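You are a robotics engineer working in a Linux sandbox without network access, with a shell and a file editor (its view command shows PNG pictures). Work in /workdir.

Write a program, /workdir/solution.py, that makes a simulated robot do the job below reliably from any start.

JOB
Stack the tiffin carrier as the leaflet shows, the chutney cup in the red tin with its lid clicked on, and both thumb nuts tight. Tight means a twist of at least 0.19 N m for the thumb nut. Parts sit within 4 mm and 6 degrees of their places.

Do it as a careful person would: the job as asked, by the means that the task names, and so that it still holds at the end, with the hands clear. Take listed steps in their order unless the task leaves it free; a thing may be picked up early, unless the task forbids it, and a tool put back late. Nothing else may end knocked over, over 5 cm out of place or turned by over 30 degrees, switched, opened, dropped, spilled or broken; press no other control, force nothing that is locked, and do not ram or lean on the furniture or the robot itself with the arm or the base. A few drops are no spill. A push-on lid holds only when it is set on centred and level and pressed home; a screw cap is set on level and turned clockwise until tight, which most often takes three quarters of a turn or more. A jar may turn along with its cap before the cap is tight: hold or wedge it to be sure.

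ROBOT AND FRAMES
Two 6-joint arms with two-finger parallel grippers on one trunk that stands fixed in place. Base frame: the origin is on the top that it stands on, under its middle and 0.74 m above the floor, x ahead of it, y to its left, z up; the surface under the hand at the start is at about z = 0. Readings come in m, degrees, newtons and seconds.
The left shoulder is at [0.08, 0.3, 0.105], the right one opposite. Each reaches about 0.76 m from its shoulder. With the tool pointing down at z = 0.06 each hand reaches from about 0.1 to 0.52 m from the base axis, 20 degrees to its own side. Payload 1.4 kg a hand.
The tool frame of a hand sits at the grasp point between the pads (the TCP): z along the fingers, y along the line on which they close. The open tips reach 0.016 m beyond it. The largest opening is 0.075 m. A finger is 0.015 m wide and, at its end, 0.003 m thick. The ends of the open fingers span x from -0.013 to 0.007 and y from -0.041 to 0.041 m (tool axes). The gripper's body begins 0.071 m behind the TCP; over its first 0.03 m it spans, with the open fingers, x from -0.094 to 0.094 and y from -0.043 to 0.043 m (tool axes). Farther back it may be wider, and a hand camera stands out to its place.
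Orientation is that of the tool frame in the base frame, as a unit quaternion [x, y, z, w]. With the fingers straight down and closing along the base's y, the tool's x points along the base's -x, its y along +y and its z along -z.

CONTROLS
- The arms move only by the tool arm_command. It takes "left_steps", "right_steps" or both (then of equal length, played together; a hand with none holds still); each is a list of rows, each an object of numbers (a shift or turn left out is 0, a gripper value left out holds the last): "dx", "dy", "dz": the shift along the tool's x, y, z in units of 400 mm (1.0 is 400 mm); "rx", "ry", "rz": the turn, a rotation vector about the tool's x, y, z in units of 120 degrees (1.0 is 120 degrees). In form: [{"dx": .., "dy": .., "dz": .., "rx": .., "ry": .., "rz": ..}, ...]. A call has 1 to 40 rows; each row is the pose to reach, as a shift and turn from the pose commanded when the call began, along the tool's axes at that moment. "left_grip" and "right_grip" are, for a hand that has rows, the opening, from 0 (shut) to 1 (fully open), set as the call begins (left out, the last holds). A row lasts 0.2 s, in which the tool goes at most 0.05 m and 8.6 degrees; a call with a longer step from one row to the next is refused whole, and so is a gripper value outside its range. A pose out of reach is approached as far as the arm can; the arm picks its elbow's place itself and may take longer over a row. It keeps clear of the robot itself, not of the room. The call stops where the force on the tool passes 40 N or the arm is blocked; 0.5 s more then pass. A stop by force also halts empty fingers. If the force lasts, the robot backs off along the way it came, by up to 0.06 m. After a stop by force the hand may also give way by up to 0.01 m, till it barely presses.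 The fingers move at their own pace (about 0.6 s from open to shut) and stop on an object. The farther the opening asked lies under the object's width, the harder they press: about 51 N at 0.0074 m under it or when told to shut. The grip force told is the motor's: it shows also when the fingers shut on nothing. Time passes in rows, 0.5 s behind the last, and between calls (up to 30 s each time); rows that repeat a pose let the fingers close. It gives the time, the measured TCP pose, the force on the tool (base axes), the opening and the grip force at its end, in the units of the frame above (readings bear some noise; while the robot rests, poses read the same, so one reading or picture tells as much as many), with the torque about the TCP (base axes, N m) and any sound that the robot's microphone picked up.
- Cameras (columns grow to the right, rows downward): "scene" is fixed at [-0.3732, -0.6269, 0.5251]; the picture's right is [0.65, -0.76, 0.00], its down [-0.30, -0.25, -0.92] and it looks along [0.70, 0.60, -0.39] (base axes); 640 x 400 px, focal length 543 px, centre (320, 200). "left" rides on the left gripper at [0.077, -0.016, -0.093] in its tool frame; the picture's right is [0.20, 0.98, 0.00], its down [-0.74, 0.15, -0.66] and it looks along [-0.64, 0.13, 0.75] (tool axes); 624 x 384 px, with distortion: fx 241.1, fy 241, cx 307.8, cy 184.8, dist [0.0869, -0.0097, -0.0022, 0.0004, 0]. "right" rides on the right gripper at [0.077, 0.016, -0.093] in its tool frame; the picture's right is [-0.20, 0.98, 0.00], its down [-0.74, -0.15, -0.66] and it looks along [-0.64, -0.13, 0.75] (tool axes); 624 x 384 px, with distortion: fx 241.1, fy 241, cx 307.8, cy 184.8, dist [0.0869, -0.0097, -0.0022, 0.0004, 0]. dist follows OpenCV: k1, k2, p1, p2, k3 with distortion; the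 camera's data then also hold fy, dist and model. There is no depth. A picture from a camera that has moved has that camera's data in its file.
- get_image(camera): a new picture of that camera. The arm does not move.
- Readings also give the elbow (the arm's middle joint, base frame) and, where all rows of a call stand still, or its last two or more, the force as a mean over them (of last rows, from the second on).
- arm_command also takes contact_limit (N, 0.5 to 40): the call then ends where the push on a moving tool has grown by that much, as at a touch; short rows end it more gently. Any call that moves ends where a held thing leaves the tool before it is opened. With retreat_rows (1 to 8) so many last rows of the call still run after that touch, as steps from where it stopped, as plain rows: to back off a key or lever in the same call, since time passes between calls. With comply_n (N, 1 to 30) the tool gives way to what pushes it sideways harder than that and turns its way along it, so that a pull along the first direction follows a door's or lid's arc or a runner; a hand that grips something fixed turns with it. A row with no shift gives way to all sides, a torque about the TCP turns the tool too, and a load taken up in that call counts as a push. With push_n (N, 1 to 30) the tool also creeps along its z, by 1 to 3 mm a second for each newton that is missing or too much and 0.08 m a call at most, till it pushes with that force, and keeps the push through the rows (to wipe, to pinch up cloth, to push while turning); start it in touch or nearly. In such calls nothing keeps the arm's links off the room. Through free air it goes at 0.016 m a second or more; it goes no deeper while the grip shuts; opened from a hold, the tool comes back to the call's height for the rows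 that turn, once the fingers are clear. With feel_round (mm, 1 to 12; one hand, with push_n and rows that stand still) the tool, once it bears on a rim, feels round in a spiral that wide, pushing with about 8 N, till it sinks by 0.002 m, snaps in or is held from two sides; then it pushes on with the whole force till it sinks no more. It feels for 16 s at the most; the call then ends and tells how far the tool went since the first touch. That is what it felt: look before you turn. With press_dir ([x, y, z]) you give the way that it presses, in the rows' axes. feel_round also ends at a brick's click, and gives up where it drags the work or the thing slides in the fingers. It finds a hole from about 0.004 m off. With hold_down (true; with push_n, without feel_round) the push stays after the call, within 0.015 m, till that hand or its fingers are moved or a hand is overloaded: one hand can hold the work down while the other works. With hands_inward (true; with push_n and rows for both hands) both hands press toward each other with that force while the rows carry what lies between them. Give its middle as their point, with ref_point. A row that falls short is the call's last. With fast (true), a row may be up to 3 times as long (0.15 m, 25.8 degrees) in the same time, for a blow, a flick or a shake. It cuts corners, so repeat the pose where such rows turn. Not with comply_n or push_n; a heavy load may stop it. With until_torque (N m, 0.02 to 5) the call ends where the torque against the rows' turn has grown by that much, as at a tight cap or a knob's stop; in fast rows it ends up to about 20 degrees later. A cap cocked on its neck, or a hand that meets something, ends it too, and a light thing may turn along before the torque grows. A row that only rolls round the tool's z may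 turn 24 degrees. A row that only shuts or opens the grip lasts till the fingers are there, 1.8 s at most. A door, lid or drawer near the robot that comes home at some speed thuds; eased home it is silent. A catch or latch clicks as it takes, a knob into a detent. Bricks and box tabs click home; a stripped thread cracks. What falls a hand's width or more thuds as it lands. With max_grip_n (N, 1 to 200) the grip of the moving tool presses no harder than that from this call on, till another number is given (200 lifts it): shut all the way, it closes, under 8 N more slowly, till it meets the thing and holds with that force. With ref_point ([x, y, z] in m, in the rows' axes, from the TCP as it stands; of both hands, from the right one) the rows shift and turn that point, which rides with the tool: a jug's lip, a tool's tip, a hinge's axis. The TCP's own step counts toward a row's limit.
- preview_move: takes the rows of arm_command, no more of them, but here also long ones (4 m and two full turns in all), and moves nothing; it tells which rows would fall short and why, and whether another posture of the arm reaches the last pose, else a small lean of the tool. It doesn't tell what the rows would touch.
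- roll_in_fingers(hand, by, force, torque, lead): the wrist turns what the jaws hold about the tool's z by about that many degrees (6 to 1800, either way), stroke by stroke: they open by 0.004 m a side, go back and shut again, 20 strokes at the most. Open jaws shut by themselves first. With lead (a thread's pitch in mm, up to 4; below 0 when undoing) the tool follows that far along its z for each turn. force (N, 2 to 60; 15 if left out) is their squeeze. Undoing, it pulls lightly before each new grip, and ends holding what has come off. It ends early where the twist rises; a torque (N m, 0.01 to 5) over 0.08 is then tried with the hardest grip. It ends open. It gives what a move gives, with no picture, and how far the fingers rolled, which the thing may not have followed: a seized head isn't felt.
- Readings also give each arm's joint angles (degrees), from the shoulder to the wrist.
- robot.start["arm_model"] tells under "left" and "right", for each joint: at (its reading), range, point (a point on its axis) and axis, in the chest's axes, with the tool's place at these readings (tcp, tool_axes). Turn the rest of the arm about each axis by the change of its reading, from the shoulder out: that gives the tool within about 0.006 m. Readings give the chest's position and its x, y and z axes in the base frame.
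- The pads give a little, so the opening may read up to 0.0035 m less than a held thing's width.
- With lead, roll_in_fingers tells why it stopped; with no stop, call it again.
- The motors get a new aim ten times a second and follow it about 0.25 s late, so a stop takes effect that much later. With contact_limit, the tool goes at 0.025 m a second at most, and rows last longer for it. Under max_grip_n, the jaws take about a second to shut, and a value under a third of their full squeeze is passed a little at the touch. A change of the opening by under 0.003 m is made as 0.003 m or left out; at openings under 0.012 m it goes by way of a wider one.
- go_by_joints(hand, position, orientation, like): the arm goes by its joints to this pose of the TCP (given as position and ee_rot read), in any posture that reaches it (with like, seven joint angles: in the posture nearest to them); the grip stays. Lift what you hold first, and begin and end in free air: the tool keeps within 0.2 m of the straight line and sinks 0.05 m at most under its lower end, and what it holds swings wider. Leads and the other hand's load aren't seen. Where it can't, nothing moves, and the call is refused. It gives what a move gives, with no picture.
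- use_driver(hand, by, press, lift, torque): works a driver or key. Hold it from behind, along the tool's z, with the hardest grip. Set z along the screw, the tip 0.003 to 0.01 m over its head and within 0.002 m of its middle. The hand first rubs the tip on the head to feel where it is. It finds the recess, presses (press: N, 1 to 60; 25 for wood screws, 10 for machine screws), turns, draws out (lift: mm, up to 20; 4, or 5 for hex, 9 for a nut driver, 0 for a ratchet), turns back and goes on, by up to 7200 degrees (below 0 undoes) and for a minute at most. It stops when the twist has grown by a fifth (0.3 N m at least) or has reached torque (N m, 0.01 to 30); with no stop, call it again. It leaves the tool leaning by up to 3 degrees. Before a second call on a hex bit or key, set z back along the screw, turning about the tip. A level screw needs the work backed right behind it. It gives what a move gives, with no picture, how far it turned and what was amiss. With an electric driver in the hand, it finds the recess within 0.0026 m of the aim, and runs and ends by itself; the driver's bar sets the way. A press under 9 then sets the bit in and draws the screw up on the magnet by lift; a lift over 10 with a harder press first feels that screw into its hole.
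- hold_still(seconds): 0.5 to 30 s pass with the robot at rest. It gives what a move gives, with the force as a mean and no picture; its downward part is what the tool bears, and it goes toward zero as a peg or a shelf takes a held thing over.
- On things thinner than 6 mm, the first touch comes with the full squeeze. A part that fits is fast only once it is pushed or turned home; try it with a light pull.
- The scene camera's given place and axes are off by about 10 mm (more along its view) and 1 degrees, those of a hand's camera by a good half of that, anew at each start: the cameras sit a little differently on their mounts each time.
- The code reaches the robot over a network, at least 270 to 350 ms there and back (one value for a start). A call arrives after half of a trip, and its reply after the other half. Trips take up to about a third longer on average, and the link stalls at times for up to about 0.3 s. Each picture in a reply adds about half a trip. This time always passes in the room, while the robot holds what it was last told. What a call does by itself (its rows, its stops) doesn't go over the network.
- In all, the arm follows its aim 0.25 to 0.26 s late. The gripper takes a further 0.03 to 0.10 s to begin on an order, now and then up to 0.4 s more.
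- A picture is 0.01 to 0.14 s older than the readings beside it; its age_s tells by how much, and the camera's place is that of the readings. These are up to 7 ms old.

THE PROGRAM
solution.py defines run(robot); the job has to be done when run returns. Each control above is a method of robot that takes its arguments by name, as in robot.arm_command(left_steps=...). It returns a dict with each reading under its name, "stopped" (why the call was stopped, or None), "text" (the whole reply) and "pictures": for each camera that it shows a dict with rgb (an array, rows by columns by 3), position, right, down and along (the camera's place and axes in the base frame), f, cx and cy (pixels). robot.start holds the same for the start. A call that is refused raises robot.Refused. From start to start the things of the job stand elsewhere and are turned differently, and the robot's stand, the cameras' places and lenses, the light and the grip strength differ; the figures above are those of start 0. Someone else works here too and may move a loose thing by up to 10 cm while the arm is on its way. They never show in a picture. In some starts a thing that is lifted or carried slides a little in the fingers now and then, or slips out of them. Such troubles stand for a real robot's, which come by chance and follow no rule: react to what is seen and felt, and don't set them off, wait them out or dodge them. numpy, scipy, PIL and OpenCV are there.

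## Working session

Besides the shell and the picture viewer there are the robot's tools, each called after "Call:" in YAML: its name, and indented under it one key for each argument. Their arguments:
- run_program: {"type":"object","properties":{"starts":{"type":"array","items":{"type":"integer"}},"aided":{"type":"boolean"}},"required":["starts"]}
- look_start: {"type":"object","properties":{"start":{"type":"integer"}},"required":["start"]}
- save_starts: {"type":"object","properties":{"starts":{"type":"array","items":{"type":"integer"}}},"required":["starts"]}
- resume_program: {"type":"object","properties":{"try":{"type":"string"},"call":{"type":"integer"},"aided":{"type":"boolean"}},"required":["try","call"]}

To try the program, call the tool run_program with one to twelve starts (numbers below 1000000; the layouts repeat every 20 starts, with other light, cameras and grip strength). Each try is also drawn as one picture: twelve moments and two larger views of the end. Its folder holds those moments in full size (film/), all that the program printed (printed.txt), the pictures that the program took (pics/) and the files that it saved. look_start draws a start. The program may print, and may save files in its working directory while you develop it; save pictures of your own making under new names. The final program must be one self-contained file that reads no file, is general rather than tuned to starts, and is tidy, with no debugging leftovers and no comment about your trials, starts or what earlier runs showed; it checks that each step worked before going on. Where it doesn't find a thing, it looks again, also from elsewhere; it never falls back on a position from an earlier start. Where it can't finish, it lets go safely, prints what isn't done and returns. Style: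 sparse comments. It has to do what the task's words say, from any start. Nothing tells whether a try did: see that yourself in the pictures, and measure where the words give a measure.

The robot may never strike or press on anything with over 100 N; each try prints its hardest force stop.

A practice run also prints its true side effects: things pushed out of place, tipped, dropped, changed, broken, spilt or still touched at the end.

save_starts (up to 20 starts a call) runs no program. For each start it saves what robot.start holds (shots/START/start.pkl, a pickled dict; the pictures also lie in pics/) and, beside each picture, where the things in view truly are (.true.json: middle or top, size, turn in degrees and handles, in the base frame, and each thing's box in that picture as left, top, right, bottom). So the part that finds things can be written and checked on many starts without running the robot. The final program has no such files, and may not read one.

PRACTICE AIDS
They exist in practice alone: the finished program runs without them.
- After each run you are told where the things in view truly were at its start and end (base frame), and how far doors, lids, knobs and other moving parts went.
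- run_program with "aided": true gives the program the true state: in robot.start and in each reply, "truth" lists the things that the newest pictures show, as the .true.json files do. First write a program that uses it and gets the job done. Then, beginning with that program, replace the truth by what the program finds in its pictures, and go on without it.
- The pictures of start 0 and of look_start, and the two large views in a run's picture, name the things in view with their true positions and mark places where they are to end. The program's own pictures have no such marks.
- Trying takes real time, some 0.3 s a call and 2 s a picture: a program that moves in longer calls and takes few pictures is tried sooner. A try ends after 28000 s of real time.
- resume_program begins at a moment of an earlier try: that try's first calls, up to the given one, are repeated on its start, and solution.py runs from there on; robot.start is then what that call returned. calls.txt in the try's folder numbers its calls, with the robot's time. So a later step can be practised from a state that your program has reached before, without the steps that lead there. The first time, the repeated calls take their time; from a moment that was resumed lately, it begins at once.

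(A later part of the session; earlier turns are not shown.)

```bash
cd /workdir; cat src/things.py src/track.py
```

```text
# ---------------------------------------------------------------- the parts

ROD, ROD_RADIUS, ROD_TOP = 0.066, 0.003, 0.213
EARS = (shift(-ROD, 0, 0), shift(ROD, 0, 0))
TRAY = 0.004
TIN_RADIUS, TIN_HEIGHT, TIN_PITCH, TIN_FLOOR = 0.0539, 0.048, 0.043, 0.0075
CUP_RADIUS, CUP_HEIGHT = 0.022, 0.024
CAP_RADIUS, CAP_HEIGHT = 0.0252, 0.010
NUT_RADIUS, NUT_HEIGHT = 0.0127, 0.0143

# hue from, hue to, least and greatest saturation
COLOURS = {"green": (68, 175, 0.15, 1), "blue": (190, 275, 0.15, 1), "yellow": (28, 68, 0.4, 1),
           "red": (-30, 20, 0.35, 1), "orange": (14, 48, 0.5, 1), "brass": (26, 64, 0.42, 1), "steel": (-180, 360, 0, 0.33)}


def tin_shape(colour):
    shape = Shape()
    shape.tube(0.0543, 0.0527, 0.005, TIN_HEIGHT)
    shape.tube(0.0527, 0, 0.001, 0.006, flank=0)
    shape.ring(0.0527, TIN_HEIGHT)
    shape.ring(0.0551, TIN_HEIGHT)
    shape.ring(0.0543, 0.005, weight=0.3)
    for ear in EARS:
        shape.tube(0.0084, 0.0045, 0.0355, 0.0405, ear)
        for radius in (0.0084, 0.0045):
            shape.ring(radius, 0.0405, ear)
            shape.ring(radius, 0.0355, ear, 0.5)
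    if colour == "red":
        shape.tube(0.0273, 0.0231, 0.001, 0.0146, flank=0)
        shape.ring(0.0273, 0.0146, weight=0.6)
        shape.ring(0.0231, 0.0146, weight=0.6)
    shape.paint(colour, (TIN_RADIUS, TIN_HEIGHT), (0.0545, 0.038), (0.0545, 0.028))
    shape.tinted = True
    return shape


def frame_shape():
    shape = Shape()
    shape.tube(0.0575, 0.055, 0, 0.0083)
    shape.ring(0.0572, 0.0083)
    shape.ring(0.0572, 0, weight=0.5)
    for ear, s in zip(EARS, (-1, 1)):
        shape.tube(0.0029, 0, 0.004, ROD_TOP, ear)
        shape.ring(0.0024, ROD_TOP, ear)
        shape.path([(s * x, y, 0.004) for x, y in ((0.059, -0.0114), (0.0777, -0.0114), (0.0777, 0.0114), (0.059, 0.0114))])
    shape.paint("steel", (0.02, 0.004), (0.04, 0.004))
    return shape


def lid_shape():
    shape = Shape()
    shape.tube(0.0553, 0, 0.005, 0.0086, flank=0)
    shape.ring(0.0553, 0.0086)
    shape.tube(0.0105, 0, 0.0086, 0.0234)
    shape.ring(0.0105, 0.0234)
    shape.ring(0.0105, 0.0086)
    for ear in EARS:
        shape.tube(0.0084, 0.0042, 0.006, 0.0251, ear, 0.5)
        shape.ring(0.0084, 0.0251, ear)
        shape.ring(0.0042, 0.0251, ear)
        shape.ring(0.0084, 0.006, ear, 0.3)
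    shape.paint("steel", (0.025, 0.009), (0.045, 0.009))
    return shape


def handle_shape():
    shape = Shape()
    shape.block((-0.078, -0.0108, 0), (0.078, 0.0108, 0.004))
    shape.path([(0.078 * a, 0.0108 * b, 0.004) for a, b in ((1, 1), (1, -1), (-1, -1), (-1, 1), (1, 1))])
    grip = shift(0, 0, 0.034) @ turn("y", 90)
    shape.tube(0.0067, 0, -0.0188, 0.0188, grip)
    for ear, s in zip(EARS, (-1, 1)):
        shape.ring(0.004, 0.004, ear)
        shape.ring(0.0067, s * 0.0188, grip)
        shape.tube(0.002, 0, 0.004, 0.03, shift(s * 0.0265, 0, 0))
    shape.colour = "steel"
    shape.spots = np.array([(x, y, 0.004) for x in np.linspace(-0.055, 0.055, 12) for y in (-0.005, 0.005)])
    return shape


def cup_shape():
    shape = Shape()
    shape.tube(0.0218, 0.021, 0, CUP_HEIGHT)
    shape.ring(0.0218, CUP_HEIGHT)
    shape.ring(0.0214, 0, weight=0.3)
    shape.paint("steel", (0.006, CUP_HEIGHT), (0.015, CUP_HEIGHT))
    return shape


def cap_shape():
    shape = Shape()
    shape.tube(CAP_RADIUS, 0, 0, CAP_HEIGHT)
    shape.ring(CAP_RADIUS, CAP_HEIGHT)
    shape.ring(CAP_RADIUS, 0)
    shape.paint("orange", (0.008, CAP_HEIGHT), (0.02, CAP_HEIGHT))
    return shape


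def nut_shape():
    shape = Shape()
    shape.tube(NUT_RADIUS, 0, 0.004, NUT_HEIGHT)
    shape.ring(NUT_RADIUS, NUT_HEIGHT)
    shape.ring(NUT_RADIUS, 0.004, weight=0.6)
    shape.ring(0.003, NUT_HEIGHT)
    shape.paint("brass", (0.008, NUT_HEIGHT))
    return shape


def hand_shape(side, opening):
    shape = Shape()
    for s in (-1, 1):
        def finger(*corners):
            return [(x / 1000, s * (y / 1000 + opening / 2), z / 1000) for x, y, z in corners]

        knuckle = [(6.5, 0, -15), (6.5, 6.2, -15), (-29, 0, -15), (-29, 6.2, -15)]
        shape.hull(finger((6.5, 0, 15), (6.5, 1.5, 15), (-7, 0, 11), (-7, 1.5, 11), *knuckle))
        shape.hull(finger((6.5, 3, -66), (6.5, 23.5, -52), (6.5, 23.5, -66), (-75, 3, -66), (-75, 23.5, -66), *knuckle))
        if s == -SIGN[side]:
            shape.path(finger((5.9, 1, 16), (6.4, 6.2, -15), (6.4, 23.2, -55.8), (6.4, 23.3, -63.4), (5.2, 3.7, -62.4)))
            inner = (-49.7, 1.3, -39)
        else:
            shape.path(finger((5.9, 1, 16), (6.4, 6.2, -15), (5.9, 21.8, -50.6), (4.6, 23.3, -66)))
            inner = (-51.3, 2.2, -36.9)
        if opening > 0.06:
            shape.path(finger((3.3, -0.5, 13), (-6.8, -1.05, 9.9), inner))
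    shape.block((-0.094, -0.05, -0.1), (0.0065, 0.05, -0.064))
    shape.tube(0.03, 0, -0.24, -0.1, shift(-0.044, 0, 0), flank=0)
    shape.hides_itself = False
    return shape


# ---------------------------------------------------------------- tracking

class Node:
    """An estimated pose; local is relative to the parent, or to the base if there is none."""

    def __init__(self, tracker, parent, local, spread):
        self.tracker, self.parent, self.local = tracker, parent, local
        self.slots = tracker.enrol(self, spread)

    def pose(self):
        return self.parent.pose() @ self.local if self.parent else self.local

    def jacobian(self):
        G = np.eye(len(self.tracker.cov))[self.slots]
        return G + adjoint(inv(self.local)) @ self.parent.jacobian() if self.parent else G

    def correct(self, step):
        self.local = self.local @ twist(step)

    def seen_from(self, other):
        if other is None:
            return self.pose(), self.jacobian()
        C = inv(other.pose()) @ self.pose()
        return C, self.jacobian() - adjoint(inv(C)) @ other.jacobian()

    def loosen(self, spread, keep=1.0):
        cov = self.tracker.cov
        cov[self.slots] *= np.reshape(keep, (-1, 1))
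        cov[:, self.slots] *= keep
        cov[self.slots, self.slots] += np.diag(spread ** 2)

    def reset(self, parent, local, spread):
        self.parent, self.local = parent, local
        self.loosen(spread, keep=0.0)

    def attach(self, parent):
        A = np.eye(len(self.tracker.cov))
        local, A[self.slots] = self.seen_from(parent)
        self.parent, self.local, self.tracker.cov = parent, local, A @ self.tracker.cov @ A.T


class Linkage(Node):
    """The true pose of a tool: read joint angles plus their errors, and the sag of the joints."""

    def __init__(self, tracker, side, q):
        self.tracker, self.side, self.q, self.first = tracker, side, q, q
        self.errors = np.array([0, -1.25, 0.8, 0.2, 0, 0, 0, 0, 0.0008, 0.1, 0.6])
        self.slots = tracker.enrol(self, np.array([0.45, 0.45, 0.45, 2.4, 1.7, 2.4, 0.0013, 0.0013, 0.0013, 0.05, 0.15]))
        self.correct(0)

    def bend(self, q):
        chain, torque = links(self.side, q), np.zeros(6)
        masses = zip(chain, ((0, 0, 0.13), (-0.03, 0, 0.12), (0, 0, 0.05), (0, 0, 0.06)), (15, 10, 4.4, 8.8))
        for i, (link, middle, weight) in enumerate(masses):
            for j in range(i + 1):
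                arm, axis = apply(link, middle) - chain[j][:3, 3], chain[j][:3, int(j < 3)]
                torque[j + 1] += weight * (arm[0] * axis[1] - arm[1] * axis[0])
        return self.errors[:6] + torque * self.errors[[9, 9, 9, 10, 10, 10]]

    def correct(self, step):
        self.errors = self.errors + step
        moved = forward(self.side, self.first + self.bend(self.first)) - forward(self.side, self.first)
        self.base = shift(*(self.errors[6:9] - moved[:3, 3]))
        self.move_to(self.q)

    def move_to(self, q):
        self.q, self.true, self.slopes = q, self.base @ forward(self.side, q + self.bend(q)), None

    def pose(self):
        return self.true

    def jacobian(self):
        if self.slopes is None:
            back, slopes = inv(self.true), np.zeros((6, len(self.tracker.cov)))
            for i, step in enumerate(np.eye(len(self.errors)) * 1e-5):
                self.correct(step)
                slopes[:, self.slots.start + i] = untwist(back @ self.true) / 1e-5
                self.errors = self.errors - step
            self.correct(0)
            self.slopes = slopes
        return self.slopes


class Tracker:
    """One Kalman filter over the errors of both arms and cameras and the poses of all things."""

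    def __init__(self):
        self.cov, self.nodes = np.zeros((0, 0)), []

    def enrol(self, node, spread):
        self.nodes.append(node)
        self.cov = np.diag(np.r_[np.diag(self.cov), spread ** 2])
        return slice(len(self.cov) - len(spread), len(self.cov))

    def absorb(self, G, info, pull):
        link = self.cov @ G.T
        gain = link @ np.linalg.inv(np.eye(len(G)) + info @ G @ link)
        self.cov = self.cov - gain @ info @ link.T
        self.cov = (self.cov + self.cov.T) / 2
        for node in self.nodes:
            node.correct(gain[node.slots] @ pull)

    def absorb_match(self, G, match, floor):
        soften = np.linalg.inv(np.eye(6) + match.info * floor ** 2)
        self.absorb(G, soften @ match.info, soften @ match.pull)

    def assume(self, node, other, local, spread):
        """Take in that node lies at local in the frame of other."""
        C, G = node.seen_from(other)
        self.absorb(G, np.diag(spread ** -2), untwist(inv(C) @ local) / spread ** 2)
```

```bash
cd /workdir; cat src/picture.py
```

```text
# ---------------------------------------------------------------- pictures

BINS = 8
WORTH = 20
RANDOM = np.random.default_rng(0)


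def camera_pose(data):
    return pose(Rotation.from_matrix(np.c_[data["right"], data["down"], data["along"]]).as_matrix(), data["position"])


def bin_of(normals):
    return np.round(np.arctan2(normals[:, 1], normals[:, 0]) / np.pi * BINS).astype(int) % BINS


class Edges:
    """The edges of an image, by direction."""

    def __init__(self, tone, grain=None):
        self.slope = [cv2.Scharr(tone, cv2.CV_32F, dx, 1 - dx, scale=1 / 32) for dx in (1, 0)]
        self.grain = grain or max(0.35, float(np.median(np.sqrt((self.slope[0] ** 2).sum(2)))))
        gx, gy = self.slope
        xx, xy, yy = (gx * gx).sum(2), (gx * gy).sum(2), (gy * gy).sum(2)
        self.ridges, self.maps = [], {}
        for a in np.arange(BINS) * np.pi / BINS:
            c, s = float(np.cos(a)), float(np.sin(a))
            power = np.maximum(3.5 * (c * c * xx + 2 * c * s * xy + s * s * yy) - 2.5 * (xx + yy), 0)
            crest = power > 0.6 * cv2.dilate(power, np.ones((3, 3), np.uint8))
            self.ridges.append((100 * self.belief(np.sqrt(power)) * crest).astype(np.uint8))

    def belief(self, strength):
        return strength ** 2 / (strength ** 2 + (4 * self.grain) ** 2)

    def near(self, reach):
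        """For each direction, how much likelier (%) than by chance an edge lies within reach of each pixel."""
        if reach not in self.maps:
            layers = []
            for ridge in self.ridges:
                wide = cv2.dilate(ridge, np.ones((reach | 1,) * 2, np.uint8)).astype(np.float32)
                wide = cv2.GaussianBlur(wide, (0, 0), 0.2 + 0.35 * reach)
                layers.append(wide - 0.8 * cv2.blur(wide, (4 * reach + 13,) * 2))
            self.maps[reach] = np.array(layers).astype(np.int8)
            self.maps[reach][:, (0, -1)] = self.maps[reach][:, :, (0, -1)] = 0
        return self.maps[reach]

    def support(self, pixels, normals, reach):
        maps = self.near(reach)
        u, v = (np.clip(pixels[..., i] + 0.5, 0, maps.shape[2 - i] - 1).astype(np.int32) for i in (0, 1))
        return maps[bin_of(normals), v, u] / np.float32(100)

    def offsets(self, pixels, normals, spread):
        """For each point, the way along its normal to the likeliest edge, and the trust in that edge."""
        reach = int(np.ceil(2.5 * spread)) + 2
        steps = np.arange(-reach, reach + 0.1, 0.5)
        gx, gy = (sample(g, pixels[:, None] + steps[:, None] * normals[:, None]) for g in self.slope)
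        nx, ny = (normals[:, None, i:i + 1].astype(np.float32) for i in (0, 1))
        s = np.sqrt(np.maximum(((gx * nx + gy * ny) ** 2 - 1.5 * (gy * nx - gx * ny) ** 2).sum(2), 0))
        s = ndimage.gaussian_filter1d(s, 0.8, axis=1)
        a, b, c = s[:, :-2], s[:, 1:-1], s[:, 2:]
        peak = (b > a) & (b >= c)
        at = steps[1:-1] + np.where(peak, 0.25 * (a - c) / np.minimum(a - 2 * b + c, -1e-6), 0)
        vote = peak * self.belief(b) * (b / (s.max(1, keepdims=True) + 1e-6)) ** 0.5 * np.exp(-0.5 * (at / spread) ** 2)
        best = np.arange(len(vote)), vote.argmax(1)
        return at[best], vote[best]


def sample(image, pixels):
    pixels = pixels.astype(np.float32)
    return cv2.remap(image, pixels[..., 0], pixels[..., 1], cv2.INTER_LINEAR, borderMode=cv2.BORDER_REPLICATE)


class Lens:
    def __init__(self, data):
        self.size = np.array(np.shape(data["rgb"])[1::-1])
        self.focal = float(data["f"]), float(data.get("fy", data["f"]))
        self.centre = float(data["cx"]), float(data["cy"])
        self.dist = [float(k) for k in data.get("dist", np.zeros(5))]

    def project(self, points):
        z = np.maximum(points[..., 2], 1e-3)
        x, y = np.clip(points[..., 0] / z, -2.2, 2.2), np.clip(points[..., 1] / z, -2.2, 2.2)
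        k1, k2, p1, p2, k3 = self.dist
        r = x * x + y * y
        radial = 1 + r * (k1 + r * (k2 + r * k3))
        u = x * radial + 2 * p1 * x * y + p2 * (r + 2 * x * x)
        v = y * radial + p1 * (r + 2 * y * y) + 2 * p2 * x * y
        return np.stack([u * self.focal[0] + self.centre[0], v * self.focal[1] + self.centre[1]], -1)

    def shows(self, points, border=4):
        pixels = self.project(points)
        return (points[..., 2] > 0.015) & ((pixels > border) & (pixels < self.size - 1 - border)).all(-1)


class Picture(Lens):
    def __init__(self, data):
        super().__init__(data)
        self.rgb = cv2.GaussianBlur(np.asarray(data["rgb"], np.float32), (0, 0), 0.7)
        self.tone = 60 * np.log1p(self.rgb / 40)
        self.edges = Edges(self.tone)
        self.blinded = cv2.erode((self.rgb.min(2) > 245).astype(np.uint8), np.ones((7, 7), np.uint8))

    def visible(self, points, shape, C, others):
        """Which points of a shape at C (camera frame) are in plain view."""
        seen = self.shows(apply(C, points))
        u, v = self.project(apply(C, points[seen])).astype(int).T
        seen[seen] = self.blinded[v, u] == 0
        if shape.hides_itself:
            seen[seen] = ~shape.hides(points[seen], inv(C)[:3, 3])
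        for other, D in others:
            seen[seen] = ~other.hides(apply(inv(D) @ C, points[seen]), inv(D)[:3, 3], 0.001)
        return seen

    def trace(self, shape, C, others, beyond=0.0):
        """The shape's visible edge points, with their normals in the picture and their weights."""
        points, tangents, weights = shape.outline(inv(C)[:3, 3])
        seen = norm(points[:, :2], axis=1) >= beyond
        seen[seen] = self.visible(points[seen], shape, C, others)
        points = points[seen]
        along = self.project(apply(C, points + tangents[seen])) - self.project(apply(C, points))
        length = norm(along, axis=1) + 1e-9
        return points, np.c_[-along[:, 1], along[:, 0]] / length[:, None], weights[seen] * np.minimum(length / 4, 1)

    def motion(self, points, normals, C):
        """How far the points move along their normals as C is twisted."""
        pixels = self.project(apply(C, points))
        J = np.stack([((self.project(apply(C, points + e * 1e-5)) - pixels) * normals).sum(1) for e in np.eye(3)], 1) / 1e-5
        return pixels, np.c_[J, np.cross(points, J)]

    def colour_match(self, shape, C, others):
        spots = shape.spots[self.visible(shape.spots, shape, C, others)]
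        if len(spots) < 4:
            return 0.0
        colours = sample(self.rgb, self.project(apply(C, spots))[None])
        if shape.tinted:
            colours = np.average(colours, 1, np.ptp(colours[0], axis=1) ** 2 + 1)[None].astype(np.float32)
        hue, saturation, value = cv2.cvtColor(colours, cv2.COLOR_RGB2HSV)[0].T
        first, last, least, most = COLOURS[shape.colour]
        least = least * np.interp(value, (225, 255), (1, 0.5))
        return float(np.mean(((hue - first) % 360 < last - first) & (saturation >= least) & (saturation <= most)))

    def plan_view(self, z):
        """The edges of the plane at height z, seen from above on the table's grid."""
        points = apply(inv(self.camera), np.dstack([GRID, np.full(GRID.shape[:2], z)])).astype(np.float32)
        usable = self.shows(points) & (norm(points, axis=2) < 0.62)
        return Edges(sample(self.tone, self.project(points)), self.edges.grain).near(3) * usable


CELL = 0.002
GRID = np.dstack(np.meshgrid(np.arange(0.0, 0.68, CELL), np.arange(-0.76, 0.76, CELL)))


class Match:
    """A shape fitted to a picture, starting at C, whose twist has the covariance cov."""

    def __init__(self, picture, shape, C, cov, others, reach=np.inf):
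        self.picture, self.shape, self.start, self.others = picture, shape, C, others
        self.twist, self.amount, self.quality, self.contrast, self.colour, self.surprise = np.zeros(6), 0, 0, 0, 0, 0
        self.prior = np.linalg.inv(cov)
        if self.retrace() and self.search(np.linalg.cholesky(cov), reach):
            self.refine()

    def pose(self):
        return self.start @ twist(self.twist)

    def evidence(self):
        return (self.contrast - 0.36) * np.sqrt(self.amount) * (self.amount > 8)

    def retrace(self):
        self.points, self.normals, self.weights = self.picture.trace(self.shape, self.pose(), self.others)
        self.amount = self.weights.sum()
        return self.amount > 4

    def search(self, root, reach):
        """Random search that narrows down from coarse edge maps to fine ones."""
        J = self.picture.motion(self.points, self.normals, self.start)[1] @ root
        power, axes = np.linalg.eigh(J.T @ (J * self.weights[:, None]) / self.amount)
        pixels, root = np.sqrt(np.maximum(power, 1e-9)), root @ axes
        spread, best = np.minimum(1.3, reach / pixels), np.zeros((1, 6))
        for level in (12, 6, 3, 1):
            volume = np.prod(np.maximum(1, 3 * spread * pixels / level))
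            if level > 1 and np.prod(np.maximum(1, 6 * spread * pixels / level)) < 800:
                continue
            count, every = int(np.clip(40 * volume, 300, 2500)), len(self.points) // 150 + 1
            tries = np.r_[best, best[RANDOM.integers(len(best), size=count)] + RANDOM.normal(size=(count, 6)) * spread]
            change, points = tries @ root.T, self.points[::every]
            R = self.start[:3, :3] @ Rotation.from_rotvec(change[:, 3:]).as_matrix()
            moved = (points @ R.transpose(0, 2, 1) + apply(self.start, change[:, :3])[:, None]).astype(np.float32)
            support = self.picture.edges.support(self.picture.project(moved), self.normals[::every], level)
            best = tries[np.argsort((tries ** 2).sum(1) - every * support @ self.weights[::every])[:20]]
            self.twist, spread = root @ best[0], np.minimum(np.minimum(spread, 0.6), 0.4 * level / pixels)
            if not self.retrace():
                return False
        return True

    def refine(self):
        for spread in (2.0, 1.5, 1.2, 1.0, 1.0):
            pixels, J = self.picture.motion(self.points, self.normals, self.pose())
            offset, trust = self.picture.edges.offsets(pixels, self.normals, spread)
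            weighted = J * (trust * self.weights / (1 + trust @ self.weights / WORTH))[:, None]
            self.info = weighted.T @ J
            self.pull = weighted.T @ offset + self.info @ self.twist
            self.twist = np.linalg.solve(self.info + self.prior, self.pull)
            if spread == 1.5 and not self.retrace():
                return
        self.quality = float(trust @ self.weights / self.amount)
        self.contrast = float(self.picture.edges.support(pixels, self.normals, 3) @ self.weights / self.amount)
        self.surprise = float(self.twist @ self.prior @ self.twist)
        if self.shape.colour:
            self.colour = self.picture.colour_match(self.shape, self.pose(), self.others)
```

```bash
cd /workdir; cat src/scene.py; cat src/dev.py src/x_base.py src/x3.py; cat tmp/lib.py tmp/t1.py
```

```text
# ---------------------------------------------------------------- the scene

DRIFT = spread_of(0.7, 0.7, 0.15, 0.15)
JITTER = spread_of(0.1, 0.1, 0.06, 0.06)
FLOOR = spread_of(0.15, 0.15, 0.25, 0.15)
YAWS = np.arange(-90, 90, 2.5)


class Hand:
    def __init__(self, tracker, side, start):
        data, read = start["pictures"][side], read_pose(side, start)
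        self.side, self.lens, self.mount = side, Lens(data), inv(read) @ camera_pose(data)
        self.linkage = Linkage(tracker, side, inverse(side, read))
        self.tool = Node(tracker, self.linkage, np.eye(4), DRIFT)
        self.camera = Node(tracker, self.tool, self.mount, spread_of(3.5, 7, 0.4, 0.4))
        self.opening, self.finger_fits = start[side + "_opening"], []

    def moved_to(self, q):
        keep = np.exp(-norm(q - self.linkage.q) / 60)
        self.linkage.move_to(q)
        self.tool.local = twist(keep * untwist(self.tool.local))
        self.tool.loosen(DRIFT * np.sqrt(1 - keep ** 2), keep)

    def joints_for(self, T):
        """The joint readings at which the tool truly stands at T (one pose or a stack of near ones)."""
        q = inverse(self.side, inv(self.linkage.base) @ T @ inv(self.tool.local))
        if q.ndim > 1:
            return q - self.linkage.bend(np.nan_to_num(np.nanmedian(q, 0)) if np.isfinite(q).any() else self.linkage.q)
        return q - self.linkage.bend(q - self.linkage.errors[:6])

    def pose_at(self, q):
        return self.linkage.base @ forward(self.side, q + self.linkage.bend(q)) @ self.tool.local


class Thing(Node):
    def __init__(self, tracker, name, shape, radius, height, mark, eared=True):
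        super().__init__(tracker, None, np.eye(4), FLOOR)
        self.name, self.shape, self.radius, self.height, self.mark, self.eared = name, shape, radius, height, mark, eared
        self.floor = 0.0 if name == "frame" else TRAY
        self.found, self.misses, self.votes, self.ruled_out = False, 0, np.zeros(len(YAWS)), []

    def known(self):
        return self.found

    def yaw_known(self):
        rivals = np.abs(wrap(YAWS - YAWS[self.votes.argmax()], 180)) > 10
        return not self.eared or self.name == "handle" or self.votes.max() - self.votes[rivals].max() > 12

    def template(self, yaw):
        """Points and normals of the outline that gives it away from above."""
        if self.name == "handle":
            points = [(x, y) for x in np.linspace(-0.074, 0.074, 20) for y in (-0.0108, 0.0108)]
            points += [(x, y) for x in (-0.078, 0.078) for y in np.linspace(-0.007, 0.007, 6)]
            R = turn("z", yaw)[:2, :2]
            return np.array(points) @ R.T, np.repeat([(0, 1), (1, 0)], (40, 12), 0) @ R.T
        a = np.arange(40) * np.pi / 20
        normals = np.c_[np.cos(a), np.sin(a)]
        return normals * self.radius, normals


class Scene:
    def __init__(self, start):
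        self.tracker = tracker = Tracker()
        self.hands = {side: Hand(tracker, side, start) for side in SIDES}
        self.tins = [Thing(tracker, colour + " tin", tin_shape(colour), TIN_RADIUS, TIN_HEIGHT, TIN_HEIGHT)
                     for colour in ("green", "blue", "yellow", "red")]
        self.cap = Thing(tracker, "cup lid", cap_shape(), CAP_RADIUS, CAP_HEIGHT, CAP_HEIGHT, False)
        self.frame = Thing(tracker, "frame", frame_shape(), 0.057, 0.0083, 0.0083)
        self.lid = Thing(tracker, "tiffin lid", lid_shape(), 0.0553, 0.0251, 0.0086)
        self.handle = Thing(tracker, "handle", handle_shape(), 0.03, 0.041, 0.004)
        self.cup = Thing(tracker, "chutney cup", cup_shape(), CUP_RADIUS, CUP_HEIGHT, CUP_HEIGHT, False)
        self.nuts = [Thing(tracker, name + " thumb nut", nut_shape(), NUT_RADIUS, NUT_HEIGHT, NUT_HEIGHT, False)
                     for name in ("first", "second")]
        self.things = self.tins + [self.cap, self.lid, self.frame, self.handle, self.cup] + self.nuts
        self.album = []

    def read(self, reading):
        for side, hand in self.hands.items():
            hand.moved_to(inverse(side, read_pose(side, reading)))
            hand.opening = reading[side + "_opening"]

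    def place(self, picture):
        """Where the picture's camera and the two hands were, by what is known of the arms now."""
        tools = {side: hand.pose_at(picture.joints[side]) for side, hand in self.hands.items()}
        picture.camera = tools[picture.side] @ self.hands[picture.side].camera.local
        picture.hands = [(picture.shapes[side], inv(picture.camera) @ tools[side]) for side in SIDES]

    def match(self, picture, thing, T, cov, reach=np.inf):
        back, others = inv(picture.camera), list(picture.hands)
        for other in self.things:
            D = back @ other.pose()
            if other is not thing and other.known() and unit(D[:3, 3]) @ unit((back @ T)[:3, 3]) > 0.4:
                others.append((other.shape, D))
        return Match(picture, thing.shape, back @ T, cov + np.diag(FLOOR ** 2), others, reach)

    def fit_fingers(self, picture, hand):
        """The fingers in the picture tell how the camera sits on the hand."""
        state = "open" if hand.opening > 0.07 else "shut" if hand.opening < 0.001 else None
        if state and hand.finger_fits.count(state) < 2 and not any(t.parent is hand.tool for t in self.things):
            hand.finger_fits.append(state)
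            C, G = hand.tool.seen_from(hand.camera)
            match = Match(picture, picture.shapes[hand.side], C, G @ self.tracker.cov @ G.T + np.diag(FLOOR ** 2), [])
            debug("fingers", picture, None, match)
            if match.quality > 0.6:
                self.tracker.absorb_match(G, match, spread_of(0.2, 0.3, 0.15, 0.15))

    def see(self, side, data):
        """Take in a picture of a hand's camera; returns the things that it shows where they were expected."""
        hand, picture = self.hands[side], Picture(data)
        hand.moved_to(inverse(side, camera_pose(data) @ inv(hand.mount)))
        hand.tool.loosen(JITTER)
        picture.side, picture.joints = side, {s: other.linkage.q for s, other in self.hands.items()}
        picture.shapes = {s: hand_shape(s, other.opening) for s, other in self.hands.items()}
        self.album = self.album[-11:] + [picture]
        self.fit_fingers(picture, hand)
        return [thing for thing in self.things if thing.known() and self.track(picture, thing)]

    def review(self, things, pictures):
        """Track things through earlier pictures, taken since they last moved."""
        now = {side: hand.linkage.q for side, hand in self.hands.items()}
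        for picture in pictures:
            self.hands[picture.side].moved_to(picture.joints[picture.side])
            for thing in things:
                if thing.known():
                    self.track(picture, thing)
        for side, hand in self.hands.items():
            hand.moved_to(now[side])

    def track(self, picture, thing):
        self.place(picture)
        C, G = thing.seen_from(self.hands[picture.side].camera)
        if norm(C[:3, 3]) > 0.55:
            return False
        match = self.match(picture, thing, thing.pose(), G @ self.tracker.cov @ G.T)
        debug("track", picture, thing, match)
        if match.amount < 8 or match.quality < 0.45 or match.surprise > 30:
            thing.misses += match.amount > 15 and match.quality < 0.4
            return False
        self.tracker.absorb_match(G, match, FLOOR)
        thing.misses = 0
        if not thing.yaw_known():
            self.place(picture)
            thing.votes = thing.votes + self.yaw_support(picture, thing, thing.pose())
            change = wrap(YAWS[thing.votes.argmax()] - yaw_of(thing.pose()), 180)
            if abs(change) > 3:
                thing.local = thing.local @ turn("z", change)
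                thing.loosen(spread_of(0.3, 0, 0, 3), np.r_[np.ones(5), 0])
        return True

    def yaw_support(self, picture, thing, T):
        """How well the picture shows the ears of a thing that lies at T, for each of YAWS."""
        support = []
        for yaw in YAWS:
            C = inv(picture.camera) @ T @ turn("z", yaw - yaw_of(T))
            points, normals, weights = picture.trace(thing.shape, C, picture.hands, beyond=0.058)
            pixels = picture.project(apply(C, points))
            support.append(sum(picture.edges.support(pixels, normals, reach) for reach in (1, 3)) @ weights)
        return np.array(support)

    def candidates(self, picture, thing):
        plan = picture.plan_view(thing.floor + thing.mark)
        pad, yaws = 45, range(0, 180, 5) if thing is self.handle else [0]
        padded, (rows, columns) = np.pad(plan, ((0, 0), (pad, pad), (pad, pad))), plan.shape[1:]
        best, which = np.zeros((2, rows, columns), np.int16)
        for yaw in yaws:
            points, normals = thing.template(yaw)
            score = np.zeros_like(best)
            for k, (u, v) in zip(bin_of(normals), np.round(points / CELL).astype(int) + pad):
                score += padded[k, v:v + rows, u:u + columns]
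            best, which = np.maximum(best, score), np.where(score > best, yaw, which)
        peaks = np.argwhere((best == ndimage.maximum_filter(best, 9)) & (best > 12 * len(points)))
        found = []
        for v, u in peaks[np.argsort(-best[tuple(peaks.T)])][:40]:
            T = standing(*GRID[v, u], thing.floor, which[v, u])
            taken = [(other.pose(), 0.8 * (other.radius + thing.radius)) for other in self.things
                     if other.known() and other is not thing and other.parent is None] + thing.ruled_out
            if (all(norm((place - T)[:2, 3]) > room for place, room in taken)
                    and picture.colour_match(thing.shape, inv(picture.camera) @ T, []) > 0.3):
                found.append(T)
        return found[:4]

    def find(self, thing, pictures, least=0.0):
        """Search the pictures for a thing that lies loose; all that show a place have a say on it."""
        camera, found = self.hands[pictures[-1].side].camera.jacobian(), []
        tilt = 0.5 + deg(np.sqrt(np.trace((camera @ self.tracker.cov @ camera.T)[3:, 3:]) / 3))
        cov = np.diag(spread_of(4 * tilt, 3 * tilt, tilt, 4 if thing.eared else 0.5) ** 2)
        for picture in pictures:
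            self.place(picture)
        for picture in pictures:
            for T in self.candidates(picture, thing):
                if any(gap(T, other)[0] < 0.008 for _, other in found):
                    continue
                match = self.match(picture, thing, T, cov, 4)
                if thing.eared and thing is not self.handle and match.quality > 0.25:
                    yaw = YAWS[self.yaw_support(picture, thing, picture.camera @ match.pose()).argmax()]
                    T = standing(*T[:3, 3], yaw)
                    match = self.match(picture, thing, T, cov, 4)
                if match.amount > 10 and match.quality > 0.5 and match.colour > 0.5:
                    views = [match] + [self.match(p, thing, T, cov) for p in pictures if p is not picture]
                    found.append((sum(view.evidence() for view in views), T))
                    debug("find", picture, thing, match, T, found[-1][0])
        evidence, T = max(found, key=lambda f: f[0], default=(0, None))
        if evidence > least:
            thing.reset(None, T, spread_of(5 * tilt, 0.3 if thing is self.frame else 1, 0.4, 4 if thing.eared else 0.5))
            thing.found, thing.misses, thing.votes = True, 0, np.zeros(len(YAWS))
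        return evidence > least

import pickle, traceback
np.set_printoptions(precision=4,suppress=True,linewidth=200)
class Logger:
    def __init__(s,robot):
        s._r=robot;s.start=robot.start;s.Refused=robot.Refused;s.log=[('start',{},robot.start,None)];s.note=None
    def __getattr__(s,n):
        f=getattr(s._r,n)
        def call(**k):
            r=f(**k)
            r2=dict(r)
            if r.get('pictures'):
                r2['pictures']={c:dict(p,rgb=cv2.imencode('.png',p['rgb'])[1]) for c,p in r['pictures'].items()}
            s.log.append((n,k,r2,s.note));s.note=None
            return r
        return call
    def save(s):
        pickle.dump(s.log,open('log.pkl','wb'))
def run(robot):
    lg=Logger(robot)
    try: main(lg)
    except Exception: traceback.print_exc(file=__import__('sys').stdout)
    finally: lg.save()
def mount(side):
    s=SIGN[side]
    z=unit([-.643,.133*s,.754]);x=unit([.2026*s,.9793,0]);x=unit(x-z*(x@z))
    return pose(np.c_[x,np.cross(z,x),z],[.0773,-.016*s,-.0932])
class Arm:
    def __init__(s,robot,h):
        s.robot=robot;s.h=h;s.take(robot.start);s.cmd=s.now.copy()
    def take(s,r):
        s.r=r;s.now=read_pose(s.h,r);s.q=joints_of(s.h,r)
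    def rows(s,Ts):
        return [dict(zip(('dx','dy','dz','rx','ry','rz'),map(float,untwist(inv(s.cmd)@T)/np.r_[[.4]*3,[rad(120)]*3]))) for T in Ts]
    def play(s,Ts,grip=None,**k):
        if grip is not None:k[s.h+'_grip']=grip
        s.robot.note=(s.h,s.cmd,Ts[-1])
        s.take(s.robot.arm_command(**{s.h+'_steps':s.rows(Ts)},**k));s.cmd=Ts[-1]
        if s.r['stopped'] or 'out of reach' in s.r['text']: print('STOP',s.r['text'])
    def go(s,T,grip=None,step=.04,**k):
        a,b=inverse(s.h,s.cmd),inverse(s.h,T)
        n=1
        while 1:
            Ts=[s.cmd]+[forward(s.h,a+(b-a)*(i+1)/n) for i in range(n)]
            g=np.array([gap(A,B) for A,B in zip(Ts,Ts[1:])]).max(0)
            if g[0]<step and g[1]<8:break
            n+=1
        Ts=Ts[1:]+[Ts[-1]]
        while Ts:
            m=max(i+1 for i,X in enumerate(Ts[:40]) if all(gap(s.cmd,Y)[1]<110 and gap(s.cmd,Y)[0]<.39 for Y in Ts[:i+1]))
            s.play(Ts[:m],grip,**k);Ts=Ts[m:]
    def pic(s):
        return s.robot.get_image(camera=s.h)
GP=np.array([[x,y,z] for x,y,z in [(0,.045,.016),(0,-.045,.016),(0,0,.016),(.012,.07,-.07),(.012,-.07,-.07),(-.094,.07,-.07),(-.094,-.07,-.07),(-.04,.06,-.03),(-.04,-.06,-.03),(0,.06,-.03),(0,-.06,-.03),(-.094,0,-.07),(0,0,-.07),(-.044,0,-.07),(.08,0,-.09),(.04,0,-.1),(-.044,0,-.13),(-.044,0,-.17),(-.1,0,-.17)]])
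def clear(T,things):
    P=apply(T,GP);m=P[:,2].min()-.0
    for t in things:
        n=t['name'];c=np.array(t['centre'])
        if n=='tiffin frame':
            for sg in(-1,1):
                r=c[:2]+sg*.066*np.array([np.cos(rad(t['yaw'])),np.sin(rad(t['yaw']))])
                m=min(m,np.hypot(norm(P[:,:2]-r,axis=1),np.maximum(P[:,2]-.213,0)).min()-.02)
        elif n=='tiffin leaflet':
            m=min(m,np.maximum((c[0]-.1+P[:,2]*.36)-P[:,0],np.maximum(np.abs(P[:,1]-c[1])-.21,P[:,2]-.27)).min()-.01)
        elif 'tray' not in n and 'size' in t:
            m=min(m,np.hypot(np.maximum(norm(P[:,:2]-c[:2],axis=1)-t['size'][0]/2,0),np.maximum(P[:,2]-t['foot_top_z'][1],0)).min())
    return m
def view(side,tg,dist,elev,things,az=None,rng=np.random.default_rng(0),px=(312,100)):
    best=None;M=mount(side);root=arm_root(side);h0=deg(np.arctan2(tg[1]-root[1],tg[0]-root[0]))
    for i in range(3000):
        T=tool_pose((0,0,0),h0+rng.uniform(-90,90),rng.uniform(-25,70),rng.uniform(-180,180))
        u=rng.uniform(200,420);v=rng.uniform(50,120)
        d=(T@M)[:3,:3]@unit([(u-308)/241,(v-185)/241,1])
        T[:3,3]=np.array(tg)-d*dist-(T@M)[:3,3]
        c=abs(deg(np.arcsin(-d[2]))-elev)+abs(u-312)*.03
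        if az is not None:c+=abs(wrap(deg(np.arctan2(d[1],d[0]))-az))*.4
        if best and c>best[0]:continue
        if joint_margin(inverse(side,T))<4 or clear(T,things)<.025:continue
        best=(c,T)
def safe_go(A,T,things,grip=None):
    def ok(a,b): return all(clear(forward(A.h,a+(b-a)*t),things)>.012 for t in np.linspace(.05,.95,20))
    a,b=inverse(A.h,A.cmd),inverse(A.h,T)
    if not ok(a,b):
        up=lambda q:np.r_[q[0],min(q[1],10),60,70,q[4]*.5,q[5]]
        A.go(forward(A.h,up(a)));A.go(forward(A.h,up(b)))
    A.go(T,grip)
def main(robot):
    A=Arm(robot,'right');h='right';rng=np.random.default_rng(0)
    def err(r=None):
        r=r or A.r;return np.r_[inverse(h,A.cmd)-joints_of(h,r),1000*(A.cmd-read_pose(h,r))[:3,3]]
    def show(tag,r=None):
        r=r or A.r;print(f"{tag:10s} t={r['time_s']:6.1f}",err(r).round(1),r[h+'_contact_force'],r['stopped'] or '')
    q0=np.array([-10,10,75,60,15,20.]);A.go(forward(h,q0))
    sg=np.array([1,1,1,-1,1,1])
    plans={'dither1':[1.9*(1-i/24)*(-1)**i for i in range(20)]+[0,0],'dither2':[x for i in range(14) for x in [1.8*(1-i/18)*(-1)**i]*2]+[0,0],
      'ramp':[-1.5,-3,-3]+list(np.linspace(-1.2,0,13))+[0,0]}
    for name,pl in plans.items():
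        E=[]
        for i in range(8):
            q=q0+rng.uniform(-.5,.5,6)
            A.play([forward(h,q+sg*a*np.array([.5,1,1,1,1,1])) for a in pl]);E.append(err())
        print(name,'mean',np.mean(E,0).round(2),'sd',np.std(E,0).round(2))
    A.go(forward(h,np.array([0,0,90,75,0,0.])))
    A.go(tool_pose((.12,-.52,.06),-75,20),grip=0);show('above')
    T=A.cmd.copy()
    A.play([shift(0,0,-.01*i)@T for i in range(1,8)],contact_limit=4);show('touch');z=A.now[2,3];print(z)
    A.cmd=A.now.copy()
    show('hold',robot.hold_still(seconds=1))
    A.play([A.cmd]);show('zero')
    A.play([shift(0,0,.03)@A.cmd]);show('up');show('hold',robot.hold_still(seconds=1))
    A.play([shift(0,0,-.025)@A.cmd]);show('down')
    for i in range(7):
        A.play([shift(0,0,-.007)@A.cmd]*3);show('press');print(A.now[2,3])
    A.play([shift(0,0,.03)@A.cmd,shift(0,0,.06)@A.cmd]);show('up')
import pickle,cv2,numpy as np,glob,sys
np.set_printoptions(precision=4,suppress=True,linewidth=200)
def rundir(n):
    return glob.glob(f'/workdir/runs/{int(n):03d}_*')[0]
def load(n):
    return pickle.load(open(rundir(n)+'/log.pkl','rb'))
def pics(n):
    out=[];last=None
    for i,(name,k,r,note) in enumerate(load(n)):
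        if 'left_position' in r:last=r
        for c,p in (r.get('pictures') or {}).items():
            p=dict(p)
            if p['rgb'].ndim<3:p['rgb']=cv2.imdecode(p['rgb'],1)
            p.update(cam=c,call=i,reading=last,truth=r.get('truth'),note=note);out.append(p)
    return out
def sheet(ims,cols,path='/workdir/tmp/a.png',scale=1):
    h=max(i.shape[0] for i in ims);w=max(i.shape[1] for i in ims)
    S=np.zeros((h*((len(ims)+cols-1)//cols),w*cols,3),np.uint8)
    for k,i in enumerate(ims):S[k//cols*h:k//cols*h+i.shape[0],k%cols*w:k%cols*w+i.shape[1]]=i
    if scale!=1:S=cv2.resize(S,None,fx=scale,fy=scale,interpolation=cv2.INTER_CUBIC if scale>1 else cv2.INTER_AREA)
    cv2.imwrite(path,S[:,:,::-1])
def use(*names):
    for n in names: exec(compile(open(f'/workdir/src/{n}.py').read(),f'/workdir/src/{n}.py','exec'),globals())
def rundir(n,s=None):
    return sorted(glob.glob(f'/workdir/runs/{int(n):03d}_start'+('*' if s is None else str(s))))[0]
def starts(n):
    return sorted(int(d.split('start')[-1]) for d in glob.glob(f'/workdir/runs/{int(n):03d}_start*'))
def load(n,s=None):
    return pickle.load(open(rundir(n,s)+'/log.pkl','rb'))
def pics(n,s=None):
    out=[];last=None
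    for i,(name,k,r,note) in enumerate(load(n,s)):
        if 'left_position' in r:last=r
        for c,p in (r.get('pictures') or {}).items():
            p=dict(p)
            if p['rgb'].ndim<3:p['rgb']=cv2.imdecode(p['rgb'],1)
            p.update(cam=c,call=i,reading=last,truth=r.get('truth'),note=note);out.append(p)
    return out
def stated(p):
    return pose(Rotation.from_matrix(np.c_[p['right'],p['down'],p['along']]).as_matrix(),p['position'])
def dots(im,uv,col,s=1,r=0):
    for u in np.asarray(uv).reshape(-1,2):
        c=((u+.5)*s-.5)
        if np.abs(c).max()<1e4: cv2.circle(im,tuple((c*16).astype(int).tolist()),int(r*16)+6,col,-1,cv2.LINE_AA,4)
def big(rgb,s=2,gamma=.7):
    return cv2.resize((255*(rgb/255.)**gamma).astype(np.uint8),None,fx=s,fy=s,interpolation=cv2.INTER_CUBIC)
exec(open('tmp/lib.py').read());use('kin','shapes','things','picture','track','scene')
TN={'tiffin frame':'frame','tiffin handle':'handle','chutney cup lid':'cup lid'}
def tname(n):return TN.get(n,n.replace('tiffin tin','tin'))
def truths(s):
    import json
    out={}
    for line in []:pass
    return out
def all_truth(P):
    th={}
    for p in P:
        for t in p['truth'] or []:
            if not any(n==t['name'] and norm(np.array(c)-t['centre'])<.02 for n,c in th):th[(t['name'],tuple(t['centre']))]=t
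    return list(th.values())
def terr(thing,T):
    c=[t for t in TH if tname(t['name'])==thing.name or(t['name']=='thumb nut' and 'nut' in thing.name)]
    if not c:return np.full(4,np.nan)
    t=min(c,key=lambda t:norm(T[:2,3]-t['centre'][:2]))
    return np.r_[(T[:3,3]-[*t['centre'][:2],t['foot_top_z'][0]])*1000,wrap(yaw_of(T)-t['yaw'],180) if thing.eared else 0]
ROWS=[];EE=[];TC=pickle.load(open('tmp/truecam.pkl','rb'))
def debug(kind,hand,thing,m,T=None,ev=0):
    e=terr(thing,T if T is not None else thing.pose()) if thing else np.zeros(4)
    ROWS.append((S,hand.side,kind,thing.name if thing else '',m.amount,m.quality,m.contrast,m.colour,m.surprise,norm(e[:2]),e[3],ev))
    if VERB and m.amount>8:print('  ',kind,hand.side[0],thing.name if thing else '',f'n={m.amount:.0f} q={m.quality:.2f} c={m.contrast:.2f} col={m.colour:.2f} s={m.surprise:.1f} ev={ev:.1f}',e.round(0))
import os;exec(os.environ.get('X',''))
if __name__=='__main__':
  VERB=len(sys.argv)>2
  for S in eval(sys.argv[1]):
    P=pics(5,S);TH=all_truth(P);st=dict(load(5,S)[0][2]);t0=time.time()
    sc=Scene(st)
    for p in P:
        if p['cam']=='scene':continue
        sc.read(p['reading']);seen=sc.see(p['cam'],p)
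        for t in sc.tins+[sc.lid,sc.frame]:
            if (not t.known() or t.misses) and sc.find(t,sc.album[-1:],.7):sc.track(sc.album[-1],t)
        k=(5,S,p['cam'],p['call'])
        if k in TC:
            c=sc.hands[p['cam']].camera;G=c.jacobian();u=np.r_[[1000]*3,[57.3]*3];e=untwist(inv(TC[k][0])@c.pose())*u;sd=np.sqrt(np.diag(G@sc.tracker.cov@G.T))*u
            if TC[k][1]>.55 and p['call']>8:EE.append(np.r_[e,e/sd])
            if VERB:print(p['cam'],p['call'],round(TC[k][1],2),e.round(1),sd.round(1))
    for t in sc.things:
        if not t.known():sc.find(t,sc.album)
    sc.review(sc.things,sc.album)
    E=np.array([terr(t,t.pose()) for t in sc.things if t.known()]);print(S,np.nanmax(np.abs(E),0).round(1),np.sqrt(np.nanmean(E**2,0)).round(1),[t.name for t in sc.things if not t.known()])
    if VERB:print(S,f'{time.time()-t0:.0f}s',' '.join(f"{t.name.replace('tiffin ','').replace(' tin','').replace('thumb ','').replace('chutney ','')}:{terr(t,t.pose()).round(0).astype(int).tolist() if t.known() else None}".replace(' ','') for t in sc.things))
  print(np.sqrt(np.mean(np.square(EE),0)).round(2))
  pickle.dump(ROWS,open('tmp/rows_%s.pkl'%S,'wb'))
```

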